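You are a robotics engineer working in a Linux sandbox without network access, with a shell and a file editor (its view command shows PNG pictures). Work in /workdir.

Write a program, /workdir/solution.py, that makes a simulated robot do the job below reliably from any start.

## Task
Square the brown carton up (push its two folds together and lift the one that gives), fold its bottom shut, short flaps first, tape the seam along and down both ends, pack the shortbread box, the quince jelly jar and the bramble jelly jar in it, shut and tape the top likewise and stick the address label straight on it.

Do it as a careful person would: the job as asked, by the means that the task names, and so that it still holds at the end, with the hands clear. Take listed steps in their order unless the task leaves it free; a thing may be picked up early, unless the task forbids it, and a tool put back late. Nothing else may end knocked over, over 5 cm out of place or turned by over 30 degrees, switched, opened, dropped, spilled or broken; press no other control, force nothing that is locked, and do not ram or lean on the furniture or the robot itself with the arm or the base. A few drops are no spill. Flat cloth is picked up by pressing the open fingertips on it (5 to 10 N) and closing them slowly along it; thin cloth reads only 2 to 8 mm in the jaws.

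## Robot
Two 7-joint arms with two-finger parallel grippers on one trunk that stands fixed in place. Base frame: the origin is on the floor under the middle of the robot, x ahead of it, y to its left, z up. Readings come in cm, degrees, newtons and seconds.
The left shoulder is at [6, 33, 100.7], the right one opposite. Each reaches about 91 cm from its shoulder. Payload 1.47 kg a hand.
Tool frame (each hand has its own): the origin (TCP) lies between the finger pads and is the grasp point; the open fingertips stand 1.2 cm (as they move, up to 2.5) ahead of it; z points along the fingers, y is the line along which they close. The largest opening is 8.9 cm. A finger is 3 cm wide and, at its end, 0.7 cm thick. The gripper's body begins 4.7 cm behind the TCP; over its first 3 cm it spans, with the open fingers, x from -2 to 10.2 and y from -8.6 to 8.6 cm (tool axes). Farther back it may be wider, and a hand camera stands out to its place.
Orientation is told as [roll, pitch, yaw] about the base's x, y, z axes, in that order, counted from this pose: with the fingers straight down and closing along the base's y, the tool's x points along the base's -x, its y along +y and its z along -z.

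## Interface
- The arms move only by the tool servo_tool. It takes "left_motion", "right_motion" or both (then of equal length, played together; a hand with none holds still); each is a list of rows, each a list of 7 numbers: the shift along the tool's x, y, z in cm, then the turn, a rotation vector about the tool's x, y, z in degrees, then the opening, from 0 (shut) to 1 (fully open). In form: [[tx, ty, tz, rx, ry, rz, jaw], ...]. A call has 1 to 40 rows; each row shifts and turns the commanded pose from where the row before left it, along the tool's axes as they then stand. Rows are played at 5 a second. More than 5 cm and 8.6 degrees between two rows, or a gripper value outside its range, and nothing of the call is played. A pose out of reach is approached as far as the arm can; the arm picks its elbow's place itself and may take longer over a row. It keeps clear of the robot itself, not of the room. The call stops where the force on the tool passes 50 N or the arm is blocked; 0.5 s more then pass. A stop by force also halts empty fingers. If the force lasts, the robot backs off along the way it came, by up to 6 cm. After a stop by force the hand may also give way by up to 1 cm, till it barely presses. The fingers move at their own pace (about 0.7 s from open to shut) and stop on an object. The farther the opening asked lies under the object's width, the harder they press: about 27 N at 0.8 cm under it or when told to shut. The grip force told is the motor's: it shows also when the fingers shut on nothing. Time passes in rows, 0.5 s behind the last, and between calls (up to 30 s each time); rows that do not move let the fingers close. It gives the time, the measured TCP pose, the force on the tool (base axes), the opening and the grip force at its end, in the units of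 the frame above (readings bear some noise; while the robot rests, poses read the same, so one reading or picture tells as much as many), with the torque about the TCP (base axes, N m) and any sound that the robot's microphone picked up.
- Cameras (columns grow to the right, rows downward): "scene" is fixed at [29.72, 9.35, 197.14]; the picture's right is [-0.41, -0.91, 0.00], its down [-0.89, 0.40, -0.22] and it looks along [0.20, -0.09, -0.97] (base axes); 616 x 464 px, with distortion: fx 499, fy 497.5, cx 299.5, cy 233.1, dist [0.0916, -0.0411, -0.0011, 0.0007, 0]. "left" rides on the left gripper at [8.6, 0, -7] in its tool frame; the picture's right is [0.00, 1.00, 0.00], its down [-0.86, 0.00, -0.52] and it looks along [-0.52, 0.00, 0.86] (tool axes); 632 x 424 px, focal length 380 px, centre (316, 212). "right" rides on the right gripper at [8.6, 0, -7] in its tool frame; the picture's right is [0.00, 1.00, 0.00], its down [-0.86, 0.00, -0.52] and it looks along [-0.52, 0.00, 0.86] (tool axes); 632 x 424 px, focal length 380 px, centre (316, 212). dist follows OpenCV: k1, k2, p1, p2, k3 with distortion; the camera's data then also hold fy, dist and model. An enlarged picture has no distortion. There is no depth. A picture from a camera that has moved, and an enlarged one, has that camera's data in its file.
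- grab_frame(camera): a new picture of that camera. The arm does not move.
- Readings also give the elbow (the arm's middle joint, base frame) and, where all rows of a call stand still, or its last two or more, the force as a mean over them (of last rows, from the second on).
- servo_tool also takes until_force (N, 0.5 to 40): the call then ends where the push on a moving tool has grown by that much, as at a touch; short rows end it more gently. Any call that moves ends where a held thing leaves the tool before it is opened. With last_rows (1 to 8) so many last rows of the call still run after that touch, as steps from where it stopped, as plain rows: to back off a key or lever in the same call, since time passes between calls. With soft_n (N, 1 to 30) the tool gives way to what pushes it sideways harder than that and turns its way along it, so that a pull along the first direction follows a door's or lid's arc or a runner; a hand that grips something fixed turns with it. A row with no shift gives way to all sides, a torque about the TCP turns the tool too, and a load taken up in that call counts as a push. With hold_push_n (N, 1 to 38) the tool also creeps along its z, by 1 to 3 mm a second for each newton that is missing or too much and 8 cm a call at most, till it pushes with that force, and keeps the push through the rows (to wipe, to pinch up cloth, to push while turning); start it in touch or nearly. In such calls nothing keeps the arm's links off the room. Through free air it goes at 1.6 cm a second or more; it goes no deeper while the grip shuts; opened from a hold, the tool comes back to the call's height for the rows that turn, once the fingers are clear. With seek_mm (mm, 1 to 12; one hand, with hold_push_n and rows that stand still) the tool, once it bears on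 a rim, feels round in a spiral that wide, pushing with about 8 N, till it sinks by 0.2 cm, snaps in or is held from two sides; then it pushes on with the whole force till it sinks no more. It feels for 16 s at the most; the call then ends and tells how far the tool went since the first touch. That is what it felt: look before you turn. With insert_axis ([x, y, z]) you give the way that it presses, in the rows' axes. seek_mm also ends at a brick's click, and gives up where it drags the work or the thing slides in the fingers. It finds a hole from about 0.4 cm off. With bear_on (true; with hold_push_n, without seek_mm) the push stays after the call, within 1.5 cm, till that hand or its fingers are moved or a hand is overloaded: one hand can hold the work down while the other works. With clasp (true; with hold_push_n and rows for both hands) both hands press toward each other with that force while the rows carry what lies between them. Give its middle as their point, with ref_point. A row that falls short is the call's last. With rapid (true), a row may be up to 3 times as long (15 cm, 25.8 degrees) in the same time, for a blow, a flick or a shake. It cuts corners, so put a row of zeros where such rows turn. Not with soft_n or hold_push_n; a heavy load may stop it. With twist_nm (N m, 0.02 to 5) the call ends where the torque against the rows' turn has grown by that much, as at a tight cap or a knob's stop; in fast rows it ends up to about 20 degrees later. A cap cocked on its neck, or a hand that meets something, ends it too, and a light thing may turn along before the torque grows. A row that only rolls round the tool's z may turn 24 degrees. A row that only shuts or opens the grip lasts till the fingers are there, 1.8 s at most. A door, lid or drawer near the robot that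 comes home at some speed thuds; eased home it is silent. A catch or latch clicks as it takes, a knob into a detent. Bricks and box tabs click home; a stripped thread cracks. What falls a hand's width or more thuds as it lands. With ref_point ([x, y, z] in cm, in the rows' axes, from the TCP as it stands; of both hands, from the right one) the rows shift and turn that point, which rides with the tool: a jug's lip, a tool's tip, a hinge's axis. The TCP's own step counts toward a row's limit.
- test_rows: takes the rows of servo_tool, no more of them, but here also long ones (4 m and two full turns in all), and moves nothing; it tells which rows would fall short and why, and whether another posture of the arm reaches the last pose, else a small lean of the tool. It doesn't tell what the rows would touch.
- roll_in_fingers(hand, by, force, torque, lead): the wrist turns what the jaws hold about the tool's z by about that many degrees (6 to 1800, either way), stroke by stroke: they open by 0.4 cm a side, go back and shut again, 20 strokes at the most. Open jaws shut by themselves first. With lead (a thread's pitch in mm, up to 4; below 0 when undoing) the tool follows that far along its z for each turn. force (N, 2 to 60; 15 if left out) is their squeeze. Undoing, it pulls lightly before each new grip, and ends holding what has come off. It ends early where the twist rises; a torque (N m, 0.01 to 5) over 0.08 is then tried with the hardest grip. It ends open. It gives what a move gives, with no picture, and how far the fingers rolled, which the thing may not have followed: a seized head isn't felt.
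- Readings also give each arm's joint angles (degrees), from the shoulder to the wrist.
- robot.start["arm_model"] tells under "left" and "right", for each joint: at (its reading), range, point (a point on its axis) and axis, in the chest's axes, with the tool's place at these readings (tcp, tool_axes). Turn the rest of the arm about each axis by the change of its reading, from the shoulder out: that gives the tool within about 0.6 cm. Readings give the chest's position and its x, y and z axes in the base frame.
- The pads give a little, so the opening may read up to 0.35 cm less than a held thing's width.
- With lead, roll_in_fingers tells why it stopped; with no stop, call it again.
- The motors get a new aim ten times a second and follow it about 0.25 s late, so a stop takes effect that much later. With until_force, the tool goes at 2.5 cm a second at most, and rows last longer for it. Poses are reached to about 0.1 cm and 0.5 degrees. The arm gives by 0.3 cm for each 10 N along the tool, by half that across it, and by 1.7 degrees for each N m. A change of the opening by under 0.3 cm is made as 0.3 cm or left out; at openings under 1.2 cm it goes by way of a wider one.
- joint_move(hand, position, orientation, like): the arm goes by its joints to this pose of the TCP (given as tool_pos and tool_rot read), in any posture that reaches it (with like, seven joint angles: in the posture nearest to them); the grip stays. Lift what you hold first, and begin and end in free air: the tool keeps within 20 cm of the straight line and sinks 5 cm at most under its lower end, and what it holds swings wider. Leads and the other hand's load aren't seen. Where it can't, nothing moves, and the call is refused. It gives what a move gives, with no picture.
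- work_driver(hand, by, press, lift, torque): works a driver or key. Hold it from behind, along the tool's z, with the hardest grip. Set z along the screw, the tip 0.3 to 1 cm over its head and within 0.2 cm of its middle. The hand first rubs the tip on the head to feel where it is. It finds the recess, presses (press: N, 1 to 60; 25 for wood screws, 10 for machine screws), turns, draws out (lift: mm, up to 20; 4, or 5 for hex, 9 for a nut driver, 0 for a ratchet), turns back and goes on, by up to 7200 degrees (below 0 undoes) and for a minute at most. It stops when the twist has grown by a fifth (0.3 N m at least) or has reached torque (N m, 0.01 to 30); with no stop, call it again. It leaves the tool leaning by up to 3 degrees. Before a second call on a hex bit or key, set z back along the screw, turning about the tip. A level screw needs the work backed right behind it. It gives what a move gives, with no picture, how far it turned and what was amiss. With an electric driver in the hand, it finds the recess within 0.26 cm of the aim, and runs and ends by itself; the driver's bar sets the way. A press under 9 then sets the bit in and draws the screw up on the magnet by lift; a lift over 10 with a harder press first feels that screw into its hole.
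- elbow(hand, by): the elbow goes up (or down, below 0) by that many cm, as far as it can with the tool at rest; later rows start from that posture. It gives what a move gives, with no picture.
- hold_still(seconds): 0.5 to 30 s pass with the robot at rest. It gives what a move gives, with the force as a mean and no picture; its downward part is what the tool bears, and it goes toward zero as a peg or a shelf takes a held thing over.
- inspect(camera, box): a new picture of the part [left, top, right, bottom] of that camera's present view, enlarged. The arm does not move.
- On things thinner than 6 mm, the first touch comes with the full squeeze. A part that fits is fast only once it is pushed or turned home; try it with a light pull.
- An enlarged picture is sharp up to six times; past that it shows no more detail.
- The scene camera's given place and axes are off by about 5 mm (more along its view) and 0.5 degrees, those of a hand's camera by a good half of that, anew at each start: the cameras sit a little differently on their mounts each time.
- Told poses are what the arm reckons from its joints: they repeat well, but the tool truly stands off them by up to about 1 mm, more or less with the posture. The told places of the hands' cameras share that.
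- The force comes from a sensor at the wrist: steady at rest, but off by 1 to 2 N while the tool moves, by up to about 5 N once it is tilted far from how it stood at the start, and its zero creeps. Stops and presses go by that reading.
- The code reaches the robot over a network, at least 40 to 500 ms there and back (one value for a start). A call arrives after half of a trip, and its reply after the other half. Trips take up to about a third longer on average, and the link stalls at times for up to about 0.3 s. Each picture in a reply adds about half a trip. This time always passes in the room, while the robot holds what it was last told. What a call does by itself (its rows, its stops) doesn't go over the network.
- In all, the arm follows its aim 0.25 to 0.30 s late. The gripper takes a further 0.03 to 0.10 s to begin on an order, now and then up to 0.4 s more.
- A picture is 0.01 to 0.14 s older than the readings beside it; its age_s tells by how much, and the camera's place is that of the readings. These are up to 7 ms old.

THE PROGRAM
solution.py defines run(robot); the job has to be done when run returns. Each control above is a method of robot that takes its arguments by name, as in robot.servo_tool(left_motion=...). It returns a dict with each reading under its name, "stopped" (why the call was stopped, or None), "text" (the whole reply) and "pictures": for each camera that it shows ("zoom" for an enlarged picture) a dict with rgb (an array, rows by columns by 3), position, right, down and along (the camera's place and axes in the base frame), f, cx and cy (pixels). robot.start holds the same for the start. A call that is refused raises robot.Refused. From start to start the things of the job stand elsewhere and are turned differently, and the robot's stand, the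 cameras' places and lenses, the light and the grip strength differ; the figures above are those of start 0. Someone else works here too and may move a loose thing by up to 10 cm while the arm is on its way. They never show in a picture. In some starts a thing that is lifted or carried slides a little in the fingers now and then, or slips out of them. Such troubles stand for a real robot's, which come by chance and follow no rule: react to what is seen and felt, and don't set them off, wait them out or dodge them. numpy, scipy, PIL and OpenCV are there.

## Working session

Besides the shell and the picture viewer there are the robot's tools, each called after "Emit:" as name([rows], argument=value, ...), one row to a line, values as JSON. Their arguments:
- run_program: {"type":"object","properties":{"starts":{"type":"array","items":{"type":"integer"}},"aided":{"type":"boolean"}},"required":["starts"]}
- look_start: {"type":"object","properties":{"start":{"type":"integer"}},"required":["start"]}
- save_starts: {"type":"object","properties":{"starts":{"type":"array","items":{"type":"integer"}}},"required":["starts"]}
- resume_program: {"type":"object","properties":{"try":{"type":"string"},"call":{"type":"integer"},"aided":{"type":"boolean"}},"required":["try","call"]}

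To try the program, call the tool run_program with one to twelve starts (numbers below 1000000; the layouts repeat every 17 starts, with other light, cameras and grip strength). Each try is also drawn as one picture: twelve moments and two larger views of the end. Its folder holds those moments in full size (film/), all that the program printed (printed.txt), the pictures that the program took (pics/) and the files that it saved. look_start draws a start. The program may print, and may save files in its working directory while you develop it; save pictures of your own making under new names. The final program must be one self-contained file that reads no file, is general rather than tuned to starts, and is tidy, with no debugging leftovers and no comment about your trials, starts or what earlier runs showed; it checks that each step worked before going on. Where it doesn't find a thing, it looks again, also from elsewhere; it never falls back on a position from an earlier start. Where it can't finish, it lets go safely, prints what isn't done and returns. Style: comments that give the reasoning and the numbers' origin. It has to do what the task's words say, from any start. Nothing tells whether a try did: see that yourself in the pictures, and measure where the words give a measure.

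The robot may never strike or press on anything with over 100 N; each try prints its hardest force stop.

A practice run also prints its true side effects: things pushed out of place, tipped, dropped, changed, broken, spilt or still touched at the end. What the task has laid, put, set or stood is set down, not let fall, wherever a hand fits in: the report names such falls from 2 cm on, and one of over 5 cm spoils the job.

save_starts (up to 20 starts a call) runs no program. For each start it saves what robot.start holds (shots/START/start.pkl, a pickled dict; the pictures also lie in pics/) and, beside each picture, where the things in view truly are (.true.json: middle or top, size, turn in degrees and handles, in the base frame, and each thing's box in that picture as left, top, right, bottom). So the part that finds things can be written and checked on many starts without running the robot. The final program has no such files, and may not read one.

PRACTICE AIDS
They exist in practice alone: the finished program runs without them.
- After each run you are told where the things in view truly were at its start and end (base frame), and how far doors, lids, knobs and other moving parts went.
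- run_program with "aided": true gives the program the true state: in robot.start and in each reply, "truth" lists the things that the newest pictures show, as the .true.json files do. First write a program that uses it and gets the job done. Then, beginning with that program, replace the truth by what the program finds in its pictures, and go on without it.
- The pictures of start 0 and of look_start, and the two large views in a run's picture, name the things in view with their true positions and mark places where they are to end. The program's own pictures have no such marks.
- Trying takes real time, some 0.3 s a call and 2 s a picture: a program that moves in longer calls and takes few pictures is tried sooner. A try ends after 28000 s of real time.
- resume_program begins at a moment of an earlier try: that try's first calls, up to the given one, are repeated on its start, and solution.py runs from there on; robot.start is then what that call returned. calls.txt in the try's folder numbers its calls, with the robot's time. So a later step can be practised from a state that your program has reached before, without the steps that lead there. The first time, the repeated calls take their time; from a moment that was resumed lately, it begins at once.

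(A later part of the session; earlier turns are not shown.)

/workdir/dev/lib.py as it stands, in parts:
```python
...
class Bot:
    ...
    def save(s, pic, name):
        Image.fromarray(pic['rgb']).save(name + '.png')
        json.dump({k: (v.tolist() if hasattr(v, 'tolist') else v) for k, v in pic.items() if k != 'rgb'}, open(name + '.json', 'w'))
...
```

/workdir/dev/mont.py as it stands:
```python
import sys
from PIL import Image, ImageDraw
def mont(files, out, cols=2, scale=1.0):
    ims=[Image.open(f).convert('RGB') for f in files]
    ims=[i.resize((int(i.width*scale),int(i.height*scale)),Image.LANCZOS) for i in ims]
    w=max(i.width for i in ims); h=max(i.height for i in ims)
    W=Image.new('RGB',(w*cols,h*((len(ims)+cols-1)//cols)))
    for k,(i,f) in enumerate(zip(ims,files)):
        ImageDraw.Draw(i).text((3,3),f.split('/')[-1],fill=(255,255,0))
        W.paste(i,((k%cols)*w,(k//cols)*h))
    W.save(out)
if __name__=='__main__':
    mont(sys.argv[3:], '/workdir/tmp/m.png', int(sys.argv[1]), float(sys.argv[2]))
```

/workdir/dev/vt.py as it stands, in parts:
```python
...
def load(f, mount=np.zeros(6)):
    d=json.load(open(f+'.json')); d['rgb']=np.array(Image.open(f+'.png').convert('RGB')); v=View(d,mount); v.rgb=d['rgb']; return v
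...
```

View /workdir/tmp/m237.png

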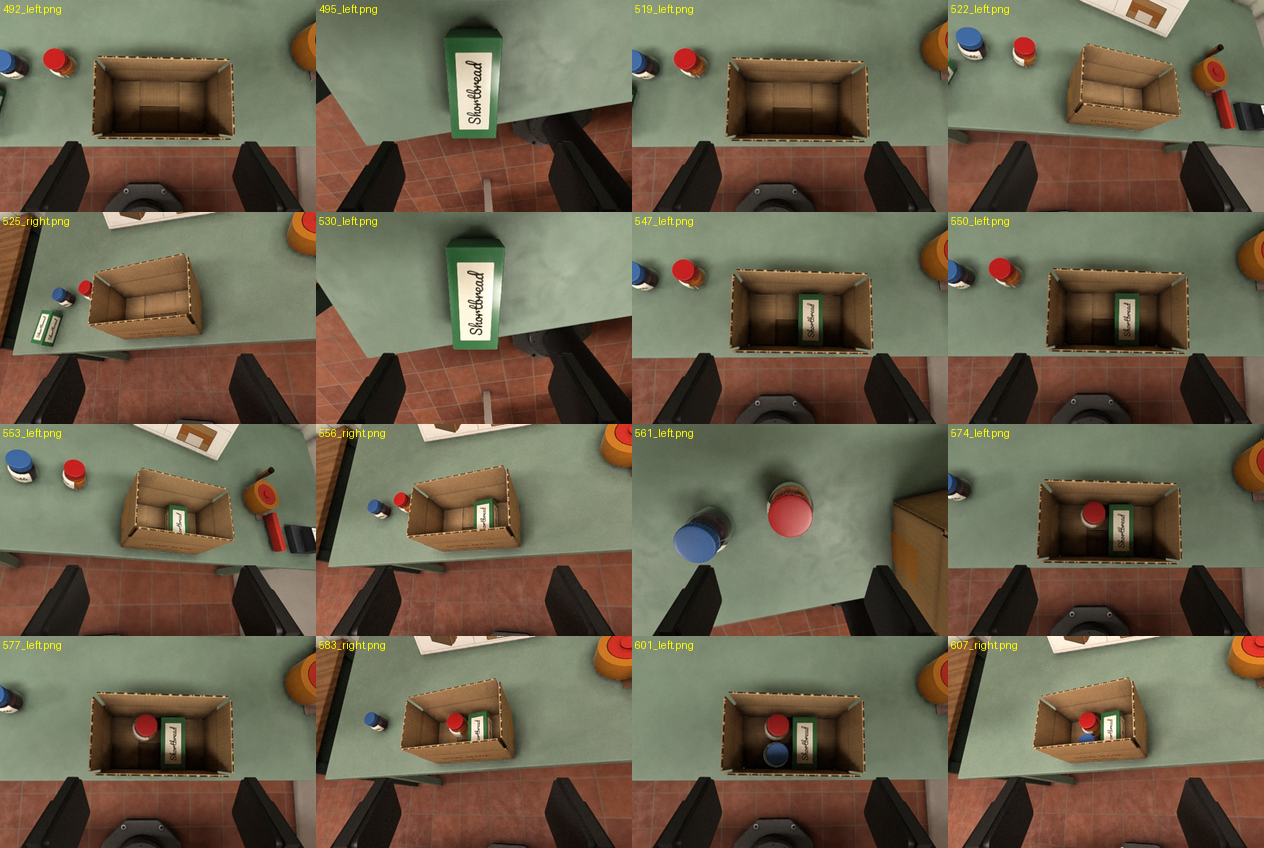

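View /workdir/tmp/mL.png

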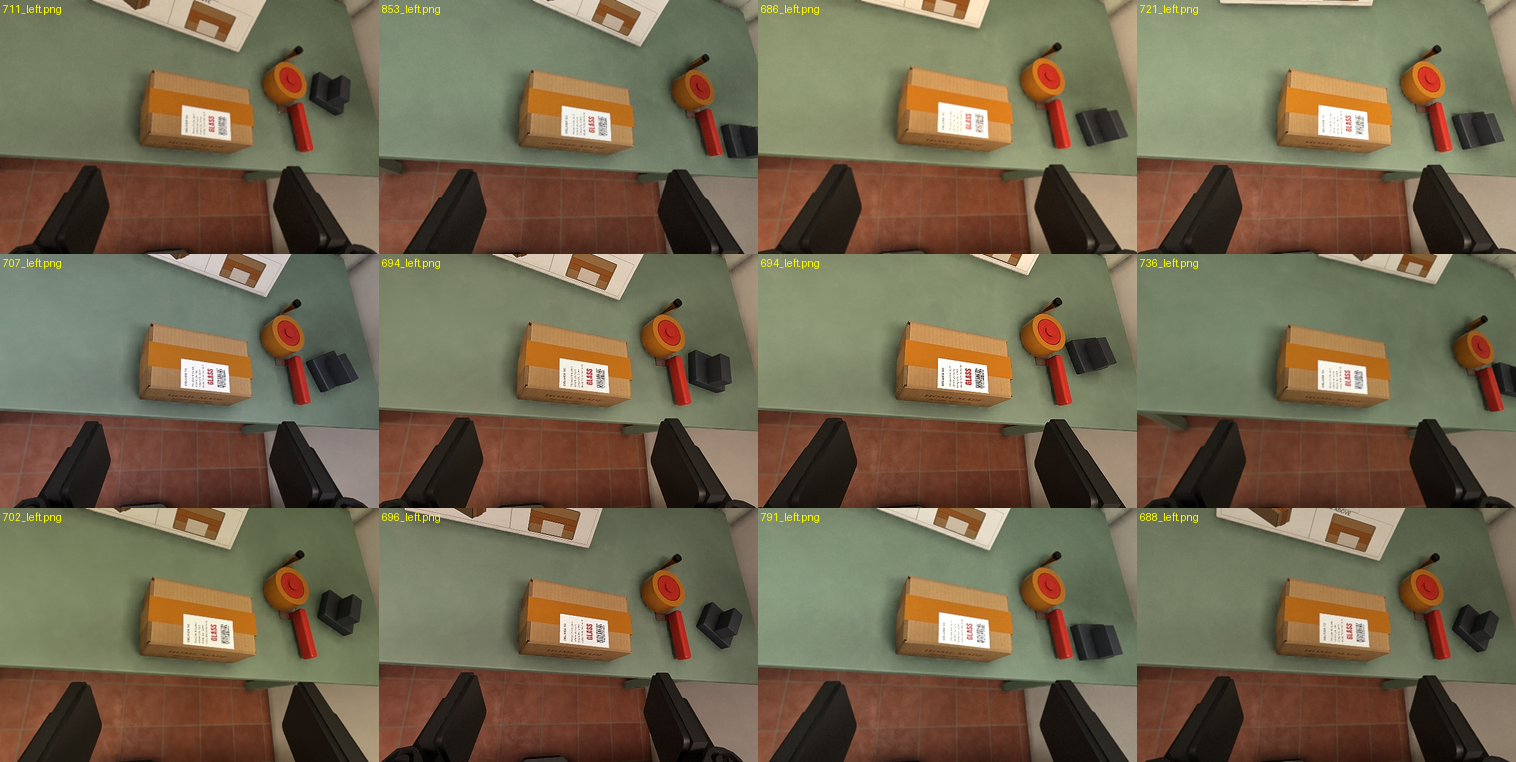

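View /workdir/tmp/mR.png

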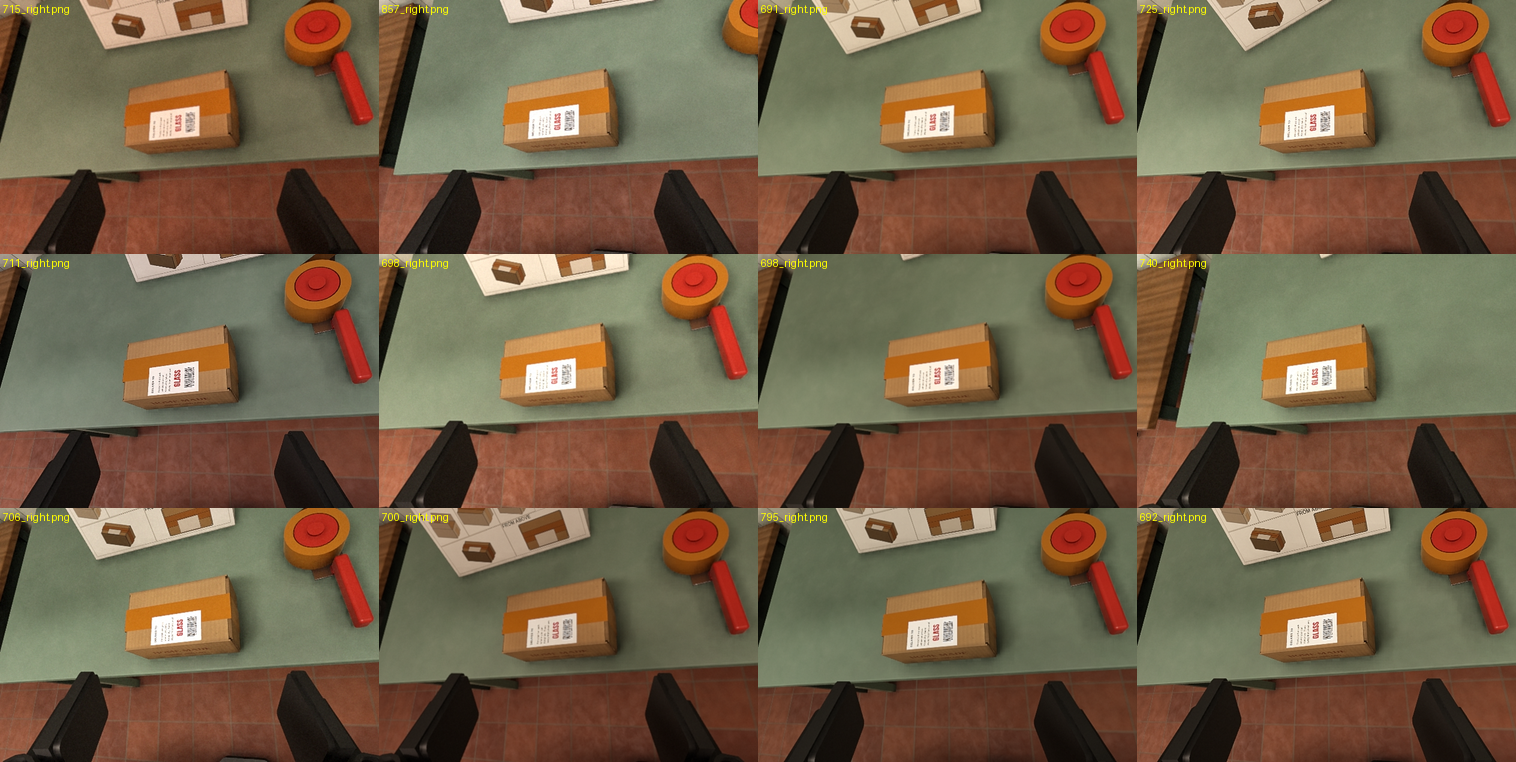

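```bash
cd /workdir; grep -n "^def " solution.py | tail -45; sed -n '/^def run/,$p' solution.py; ls runs/129_start236/pics/*.png | tail -14
```

```text
40:def vec(*values):
44:def unit(v):
48:def sind(angle):
52:def cosd(angle):
56:def wrap(angle, period=360):
60:def heading(yaw):
64:def bearing(v):
68:def flat_distance(a, b):
72:def turn(axis, angle):
76:def rpy(roll, pitch, yaw):
80:def frame(z, x):
171:def slab(corner, *edges):
177:def block(middle, size):
181:def drum(middle, radius, low, high):
185:def carton_bodies(skew, first, second):
216:def lying(skew, slack, far_shut=False):
226:def standing(foot, short=0, far=0, near=0, slack=6):
235:def label_at(height, droop=0, slack=0.1):
242:def gun_axes(yaw, roll, pitch):
247:def gun_stance(roll, pitch, height):
274:def fallen_lid(colour):
279:def placed(shape, table, x, y, yaw, *form):
284:def silhouette(size, outlines):
291:def search_plan(views, shape, table, guess, yaws, radius):
318:def edge_matches(view, shape, bodies, span):
354:def agreement(views, shape, bodies):
372:def fit(views, shape, table, pose, mounts=()):
413:def find(views, shape, table, guess, yaw=0, radius=200, yaw_range=180):
421:def find_fallen_gun(views, table, guess, radius):
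454:def tips_at(point, axes, jaw):
463:def camera_at(eye, target, up=X):
472:def shifted(pose, shift, jaw=None):
476:def beyond_reach(hand, pose):
482:def within_reach(hand, pose):
490:def leant(hand, pose):
692:def carton_axes(yaw):
697:def flap_stances(foot):
702:def clasp(middle, yaw, gap, pitch, toe):
715:def reaching_down(outward, spin):
720:def on_nose(nose, yaw, pitch):
726:def gun_way(gun, home):
750:def nearest_turn(way, here):
755:def pinch(middle, yaw, tilt, jaw=0):
761:def together(stations):
2100:def run(robot):
def run(robot):
    job = Job(robot)
    steps = job.steps()
    for number, (_, step) in enumerate(steps):
        try:
            step()
        except (Failed, Setback, robot.Refused) as trouble:
            job.withdraw()
            print(f"Stopped, since {trouble}. Not done: {', '.join(name for name, _ in steps[number:])}.")
            return
    job.withdraw()
    print("The carton is packed, taped and labelled.")
runs/129_start236/pics/607_right.png
runs/129_start236/pics/611_left.png
runs/129_start236/pics/614_right.png
runs/129_start236/pics/625_left.png
runs/129_start236/pics/629_right.png
runs/129_start236/pics/632_left.png
runs/129_start236/pics/635_right.png
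runs/129_start236/pics/638_left.png
runs/129_start236/pics/642_right.png
runs/129_start236/pics/653_left.png
runs/129_start236/pics/711_left.png
runs/129_start236/pics/715_right.png
runs/129_start236/pics/718_left.png
runs/129_start236/pics/721_right.png
```

```bash
cd /workdir; L=""; for s in $(seq 236 247); do L="$L $(ls runs/129_start$s/pics/*_left.png | tail -1) $(ls runs/129_start$s/pics/*_right.png | tail -1)"; done; python dev/mont.py 6 0.42 $L; cp tmp/m.png tmp/mL.png; python dev/mont.py 4 0.55 $(ls runs/129_start236/pics/*.png | tail -14); cp tmp/m.png tmp/mR.png
```

```text
(no output)
```

View /workdir/tmp/mL.png

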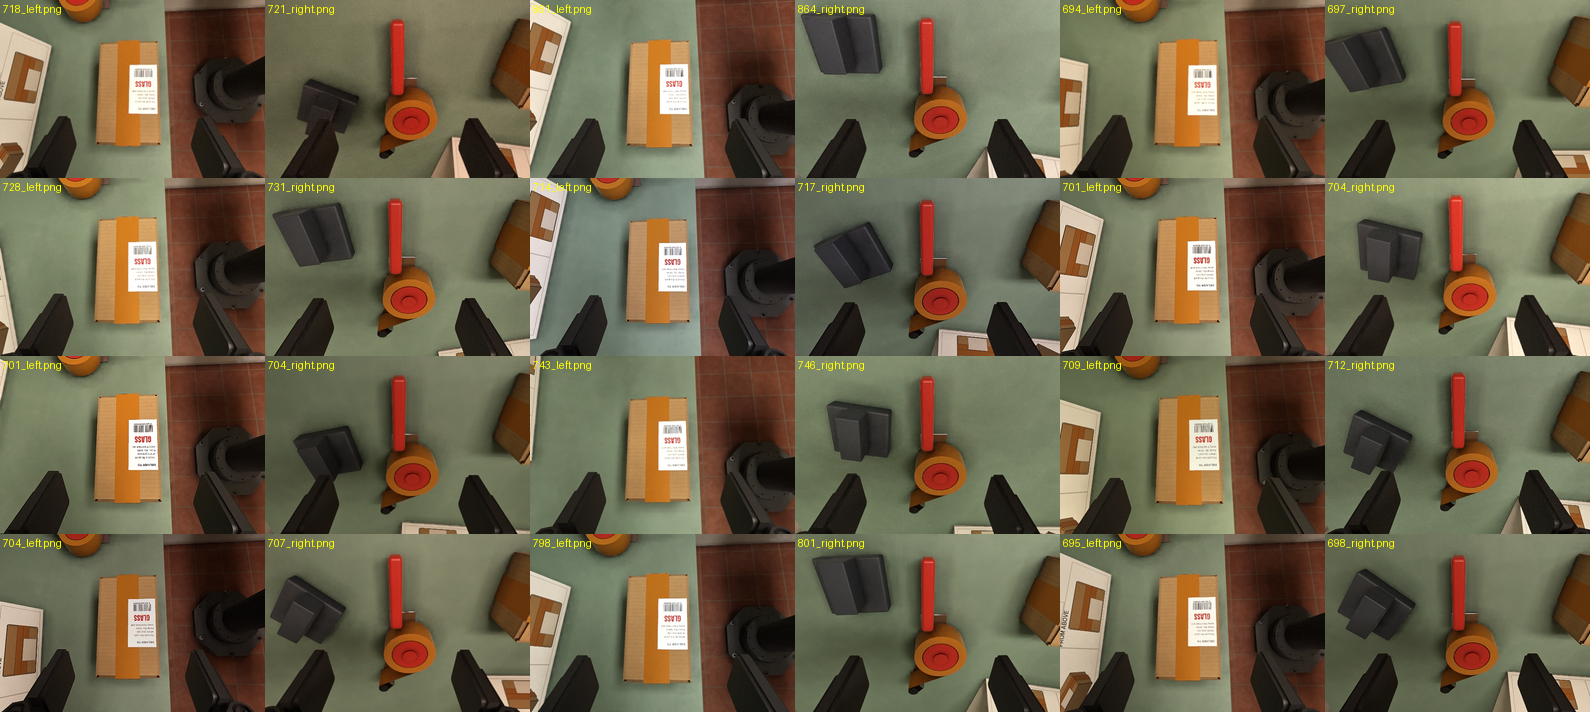

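View /workdir/tmp/mR.png

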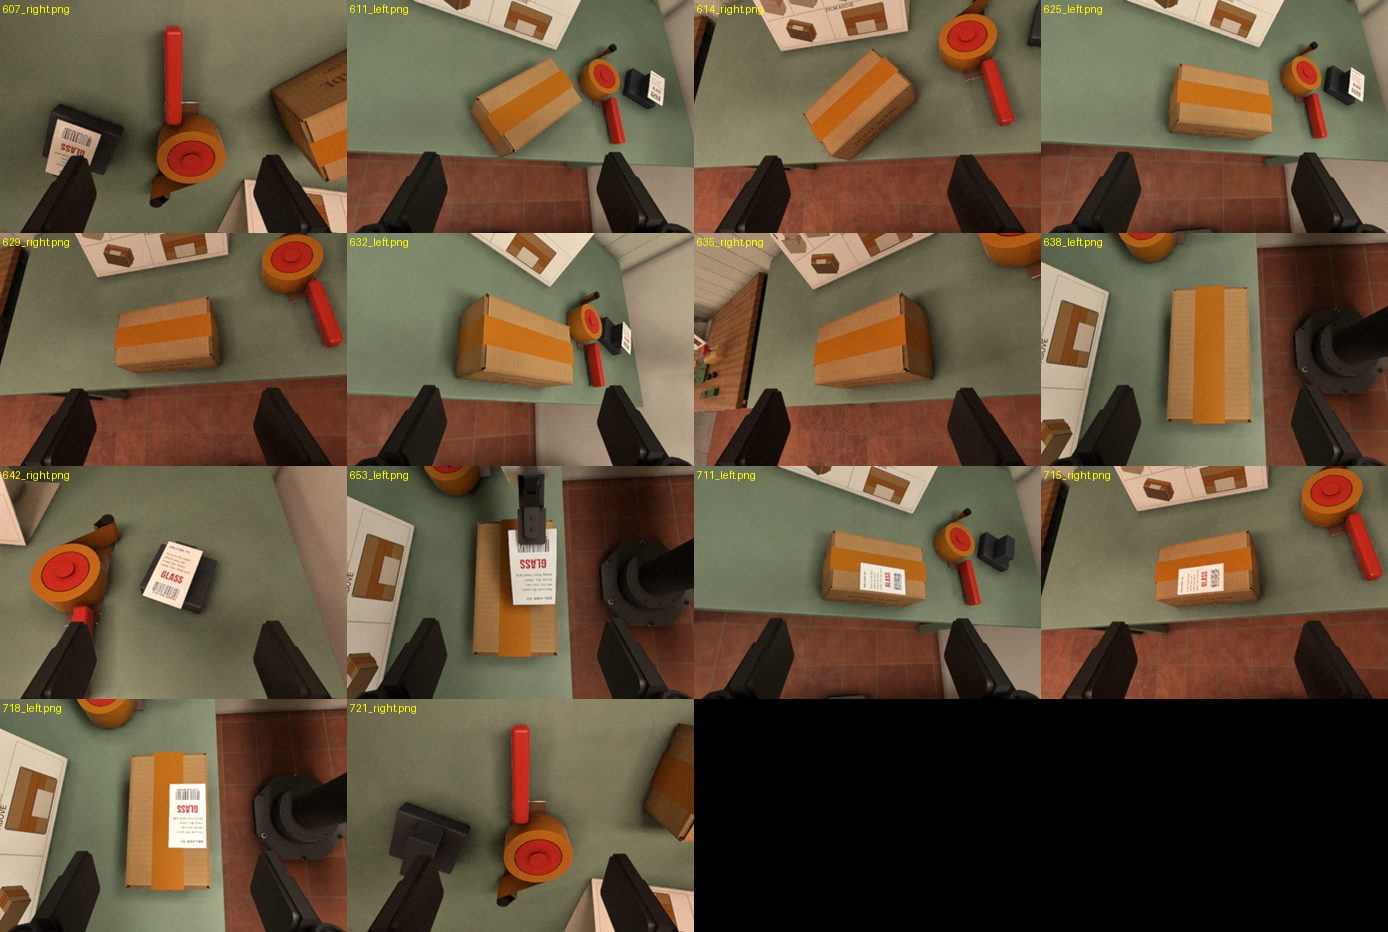

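```bash
cd /workdir; cat > tmp/ends.py <<'E'
import glob, json, numpy as np, sys
from PIL import Image, ImageDraw
sys.path.insert(0,'dev')
ref={k:json.load(open(f'runs/129_start236/pics/{k}.json')) for k in ('632_left','635_right')}
print(ref['632_left'].keys())
rows=[]
for s in range(236,248):
    row=[]
    for k,r in ref.items():
        side=k.split('_')[1]
        fs=[f for f in sorted(glob.glob(f'runs/129_start{s}/pics/*_{side}.json')) if np.dot(json.load(open(f))['along'],r['along'])>0.995]
        print(s,side,[f.split('/')[-1] for f in fs])
        row+= [f.replace('.json','.png') for f in (fs[0],fs[-1])]
    rows.append((s,row))
W=Image.new('RGB',(8*200,6*170))
for n,(s,row) in enumerate(rows):
    for j,f in enumerate(row):
        im=Image.open(f).convert('RGB').crop((170,70,460,316)).resize((200,170),Image.LANCZOS)
        ImageDraw.Draw(im).text((2,2),f"{s} {f.split('/')[-1]}",fill=(255,255,0))
        W.paste(im,(((n%2)*4+j)*200,(n//2)*170))
W.save('tmp/ends.png')
ref=json.load(open('runs/129_start237/pics/601_left.json'))
import mont
out=[]
for s in range(236,248):
    fs=[f for f in sorted(glob.glob(f'runs/129_start{s}/pics/*_left.json')) if np.dot(json.load(open(f))['along'],ref['along'])>0.998 and np.dot(json.load(open(f))['right'],ref['right'])>0.99]
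    print(s,[f.split('/')[-1][:3] for f in fs])
    out.append(fs[-1].replace('.json','.png'))
mont.mont(out,'tmp/packed.png',4,0.5)
E
python tmp/ends.py
```

```text
dict_keys(['position', 'right', 'down', 'along', 'f', 'cx', 'cy', 'age_s'])
236 left ['207_left.json', '334_left.json', '512_left.json', '632_left.json']
236 right ['211_right.json', '337_right.json', '515_right.json', '635_right.json']
237 left ['207_left.json', '331_left.json', '454_left.json', '659_left.json', '778_left.json']
237 right ['211_right.json', '334_right.json', '457_right.json', '662_right.json', '781_right.json']
238 left ['190_left.json', '315_left.json', '486_left.json', '607_left.json']
238 right ['193_right.json', '319_right.json', '489_right.json', '610_right.json']
239 left ['191_left.json', '317_left.json', '523_left.json', '643_left.json']
239 right ['194_right.json', '320_right.json', '526_right.json', '646_right.json']
240 left ['192_left.json', '319_left.json', '514_left.json', '635_left.json']
240 right ['196_right.json', '322_right.json', '517_right.json', '638_right.json']
241 left ['206_left.json', '331_left.json', '499_left.json', '617_left.json']
241 right ['210_right.json', '334_right.json', '502_right.json', '620_right.json']
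242 left ['207_left.json', '333_left.json', '502_left.json', '622_left.json']
242 right ['210_right.json', '336_right.json', '505_right.json', '625_right.json']
243 left ['241_left.json', '364_left.json', '536_left.json', '657_left.json']
243 right ['244_right.json', '367_right.json', '539_right.json', '660_right.json']
244 left ['208_left.json', '334_left.json', '501_left.json', '622_left.json']
244 right ['212_right.json', '337_right.json', '504_right.json', '625_right.json']
245 left ['192_left.json', '315_left.json', '494_left.json', '611_left.json']
245 right ['195_right.json', '318_right.json', '497_right.json', '614_right.json']
246 left ['223_left.json', '422_left.json', '590_left.json', '712_left.json']
246 right ['227_right.json', '425_right.json', '593_right.json', '715_right.json']
247 left ['192_left.json', '317_left.json', '492_left.json', '610_left.json']
247 right ['195_right.json', '320_right.json', '495_right.json', '613_right.json']
236 ['373', '400', '403', '427', '430', '454']
237 ['492', '519', '547', '550', '574', '577', '601']
238 ['354', '372', '375', '399', '402', '426']
239 ['355', '373', '376', '400', '403', '424', '464']
240 ['358', '371', '402', '405', '429', '432', '456']
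241 ['369', '387', '390', '414', '417', '442']
242 ['371', '389', '392', '417', '420', '444']
243 ['402', '424', '428', '452', '455', '477']
244 ['372', '390', '393', '415', '418', '443']
245 ['353', '375', '378', '402', '405', '430']
246 ['460', '478', '481', '505', '508', '532']
247 ['355', '380', '383', '407', '410', '434']
```

View /workdir/tmp/ends.png

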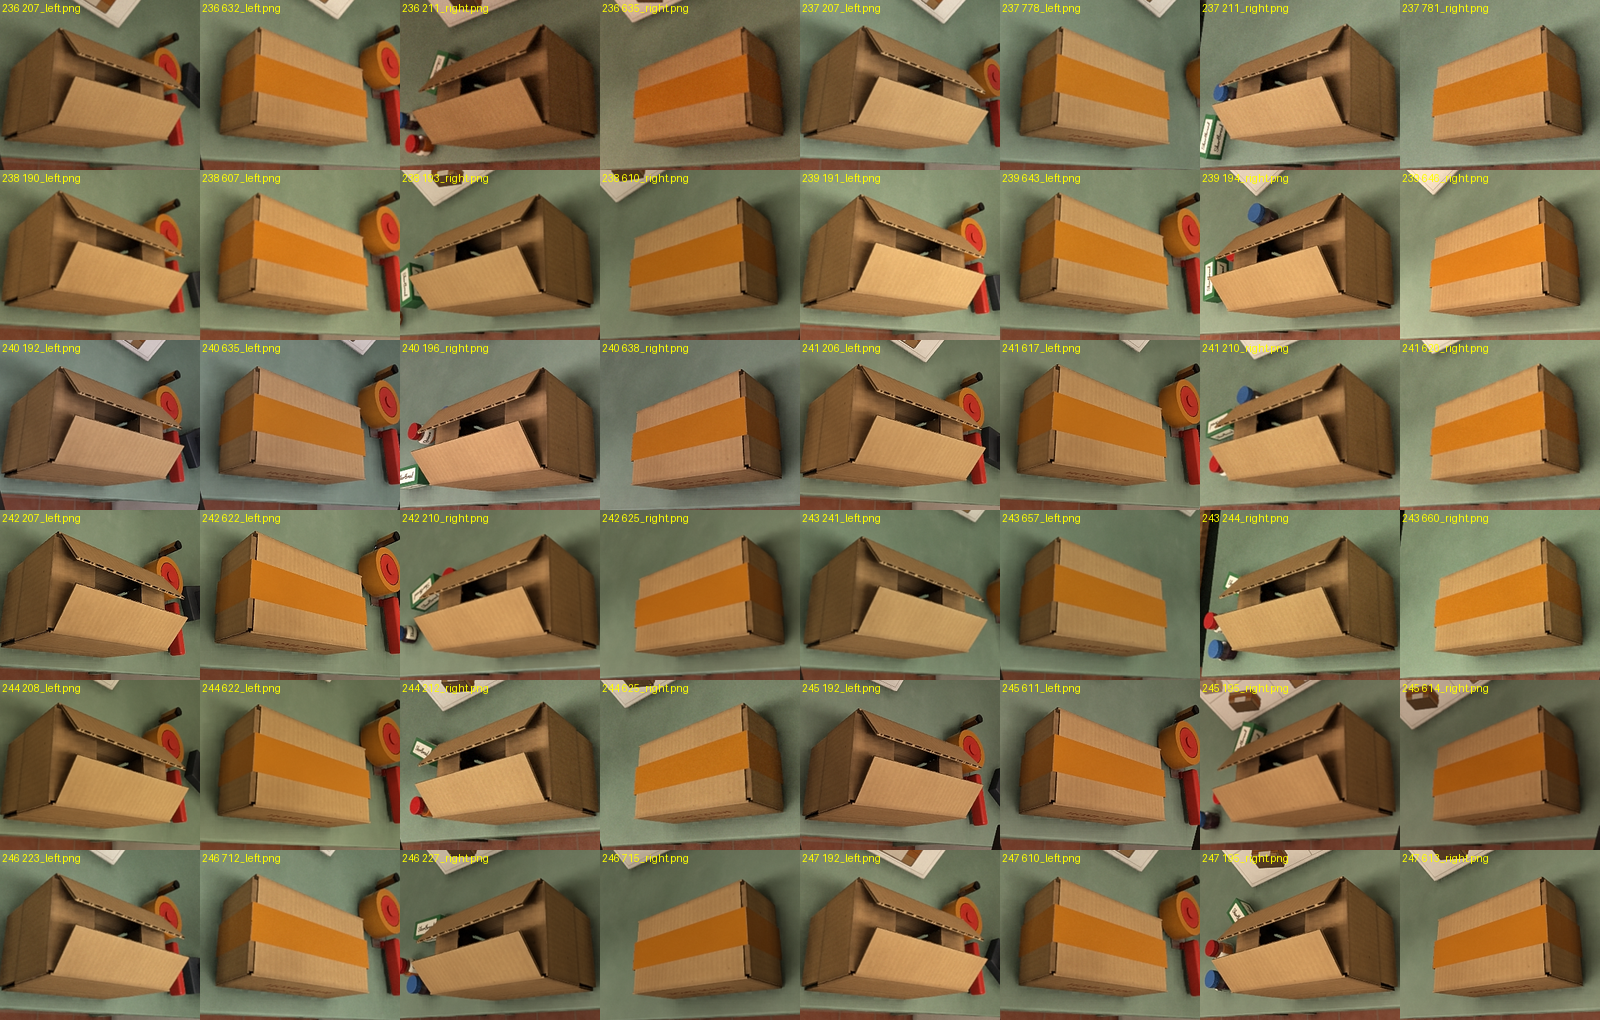

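View /workdir/tmp/packed.png

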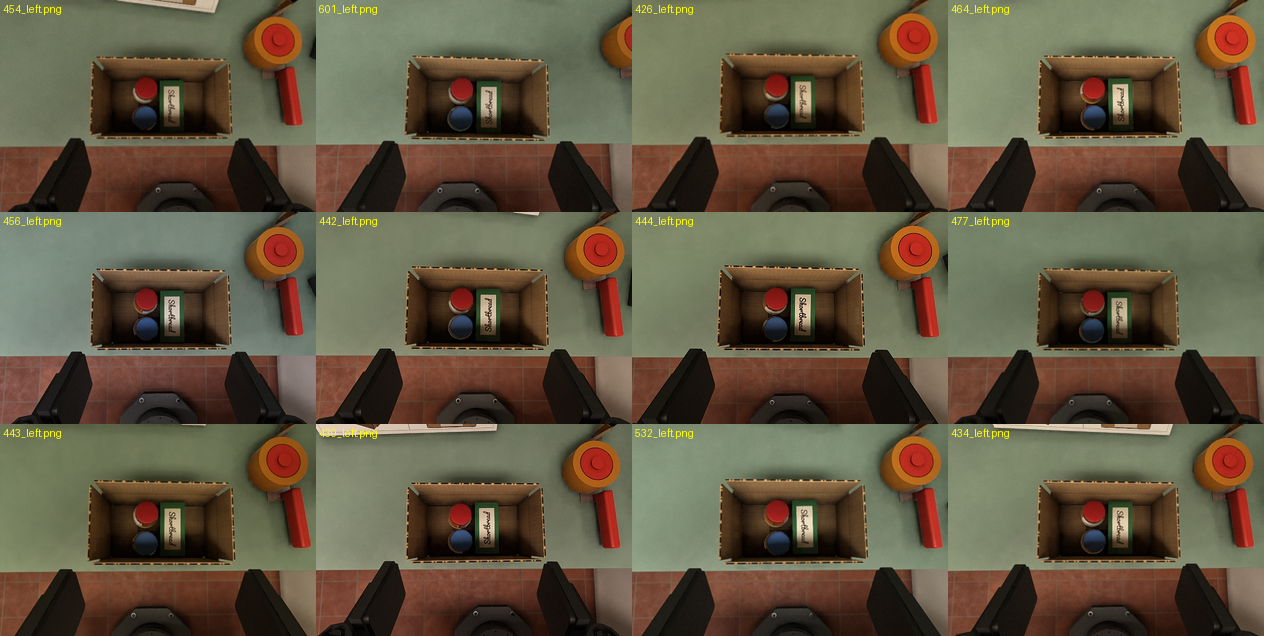

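```bash
cd /workdir; sed -i 's/(fs\[0\],fs\[-1\])/(fs[-3],)/; s/(8\*200,6\*170)/(8*200,3*170)/; s/(((n%2)\*4+j)\*200,(n\/\/2)\*170)/(((n%4)*2+j)*200,(n\/\/4)*170)/' tmp/ends.py; python tmp/ends.py >/dev/null
sel(){ ls runs/129_start$1/pics/*.png | awk -F/ -v a=$2 -v b=$3 '{n=substr($4,1,3)+0; if(n>=a&&n<=b)print}'; }
echo $(sel 239 403 464); echo $(sel 240 358 402); echo $(sel 236 373 400); echo $(sel 243 0 245 | xargs -n1 basename)
python dev/mont.py 5 0.48 $(sel 239 410 464) $(sel 240 358 402) $(sel 236 373 400)
```

```text
runs/129_start239/pics/403_left.png runs/129_start239/pics/406_left.png runs/129_start239/pics/410_right.png runs/129_start239/pics/415_left.png runs/129_start239/pics/424_left.png runs/129_start239/pics/427_left.png runs/129_start239/pics/430_right.png runs/129_start239/pics/436_left.png runs/129_start239/pics/438_left.png runs/129_start239/pics/440_left.png runs/129_start239/pics/450_left.png runs/129_start239/pics/464_left.png
runs/129_start240/pics/358_left.png runs/129_start240/pics/363_left.png runs/129_start240/pics/371_left.png runs/129_start240/pics/374_left.png runs/129_start240/pics/377_right.png runs/129_start240/pics/383_left.png runs/129_start240/pics/387_left.png runs/129_start240/pics/402_left.png
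runs/129_start236/pics/373_left.png runs/129_start236/pics/379_left.png runs/129_start236/pics/381_left.png runs/129_start236/pics/400_left.png
000_left.png 000_right.png 000_scene.png 005_left.png 009_right.png 013_right.png 017_right.png 021_left.png 035_left.png 048_left.png 055_left.png 068_left.png 075_left.png 088_left.png 092_left.png 097_right.png 115_left.png 120_right.png 123_left.png 127_right.png 130_left.png 134_right.png 137_left.png 141_right.png 166_left.png 170_right.png 183_left.png 187_right.png 197_left.png 202_right.png 233_left.png 237_right.png 241_left.png 244_right.png
```

View /workdir/tmp/ends.png

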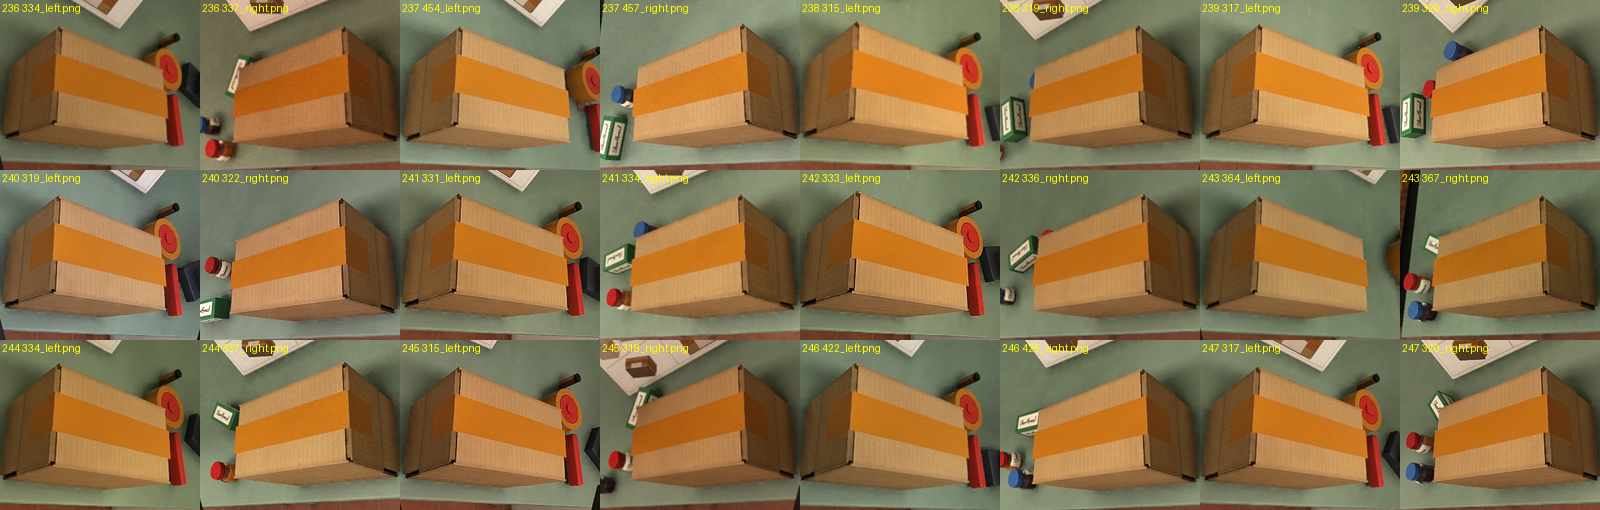

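View /workdir/tmp/m.png

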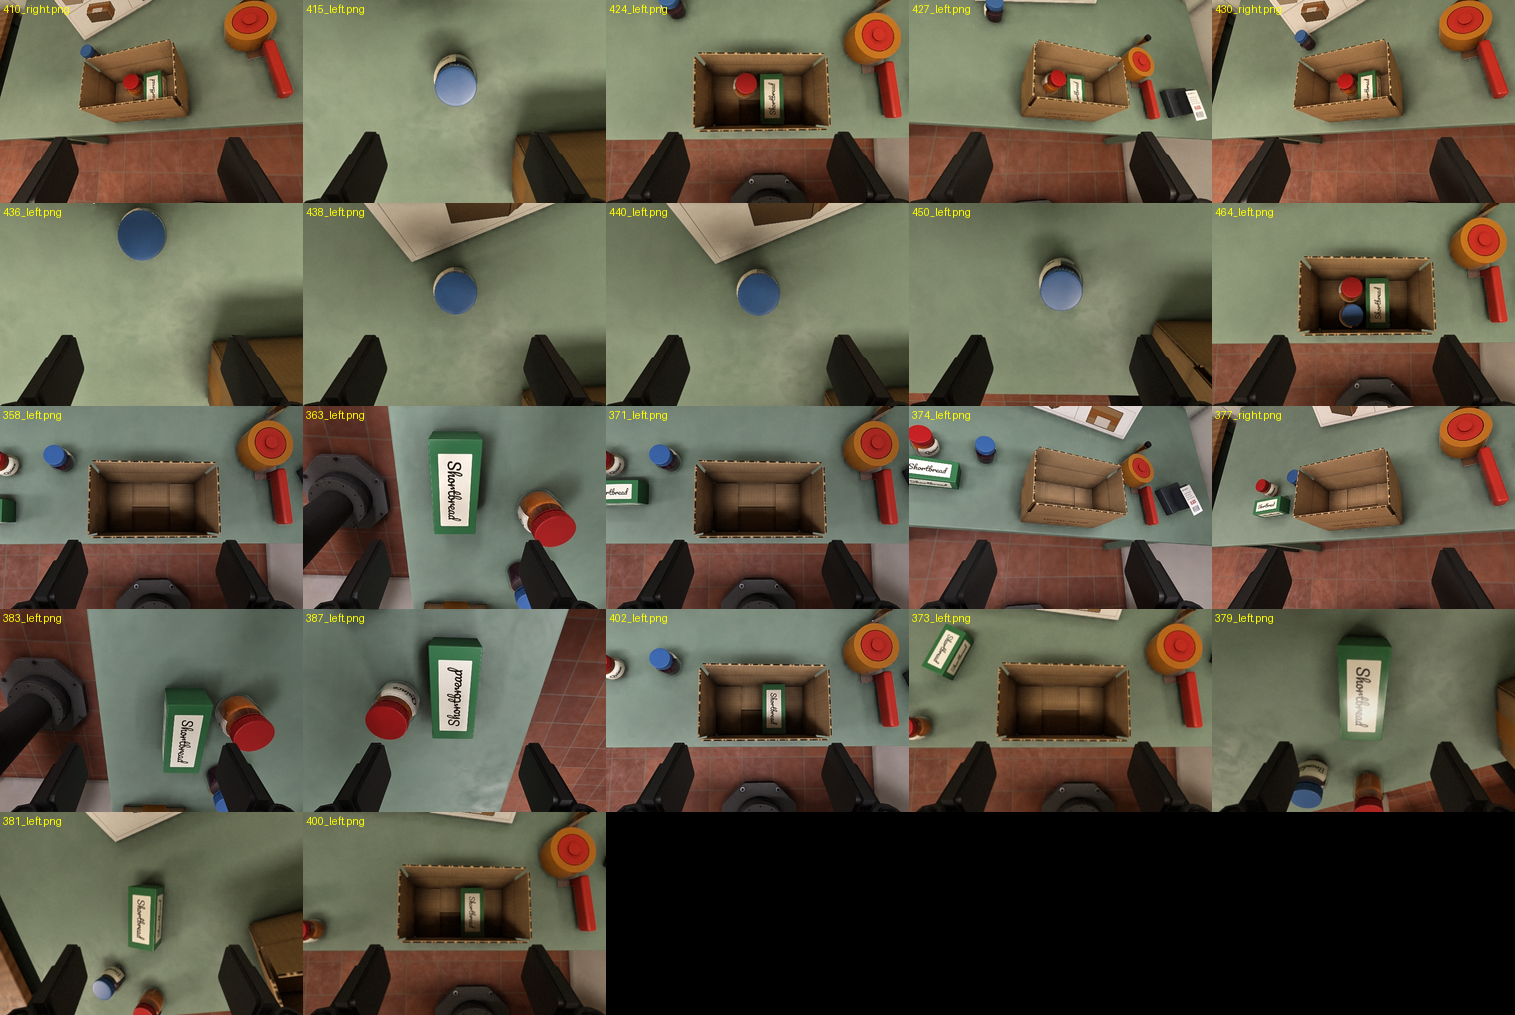

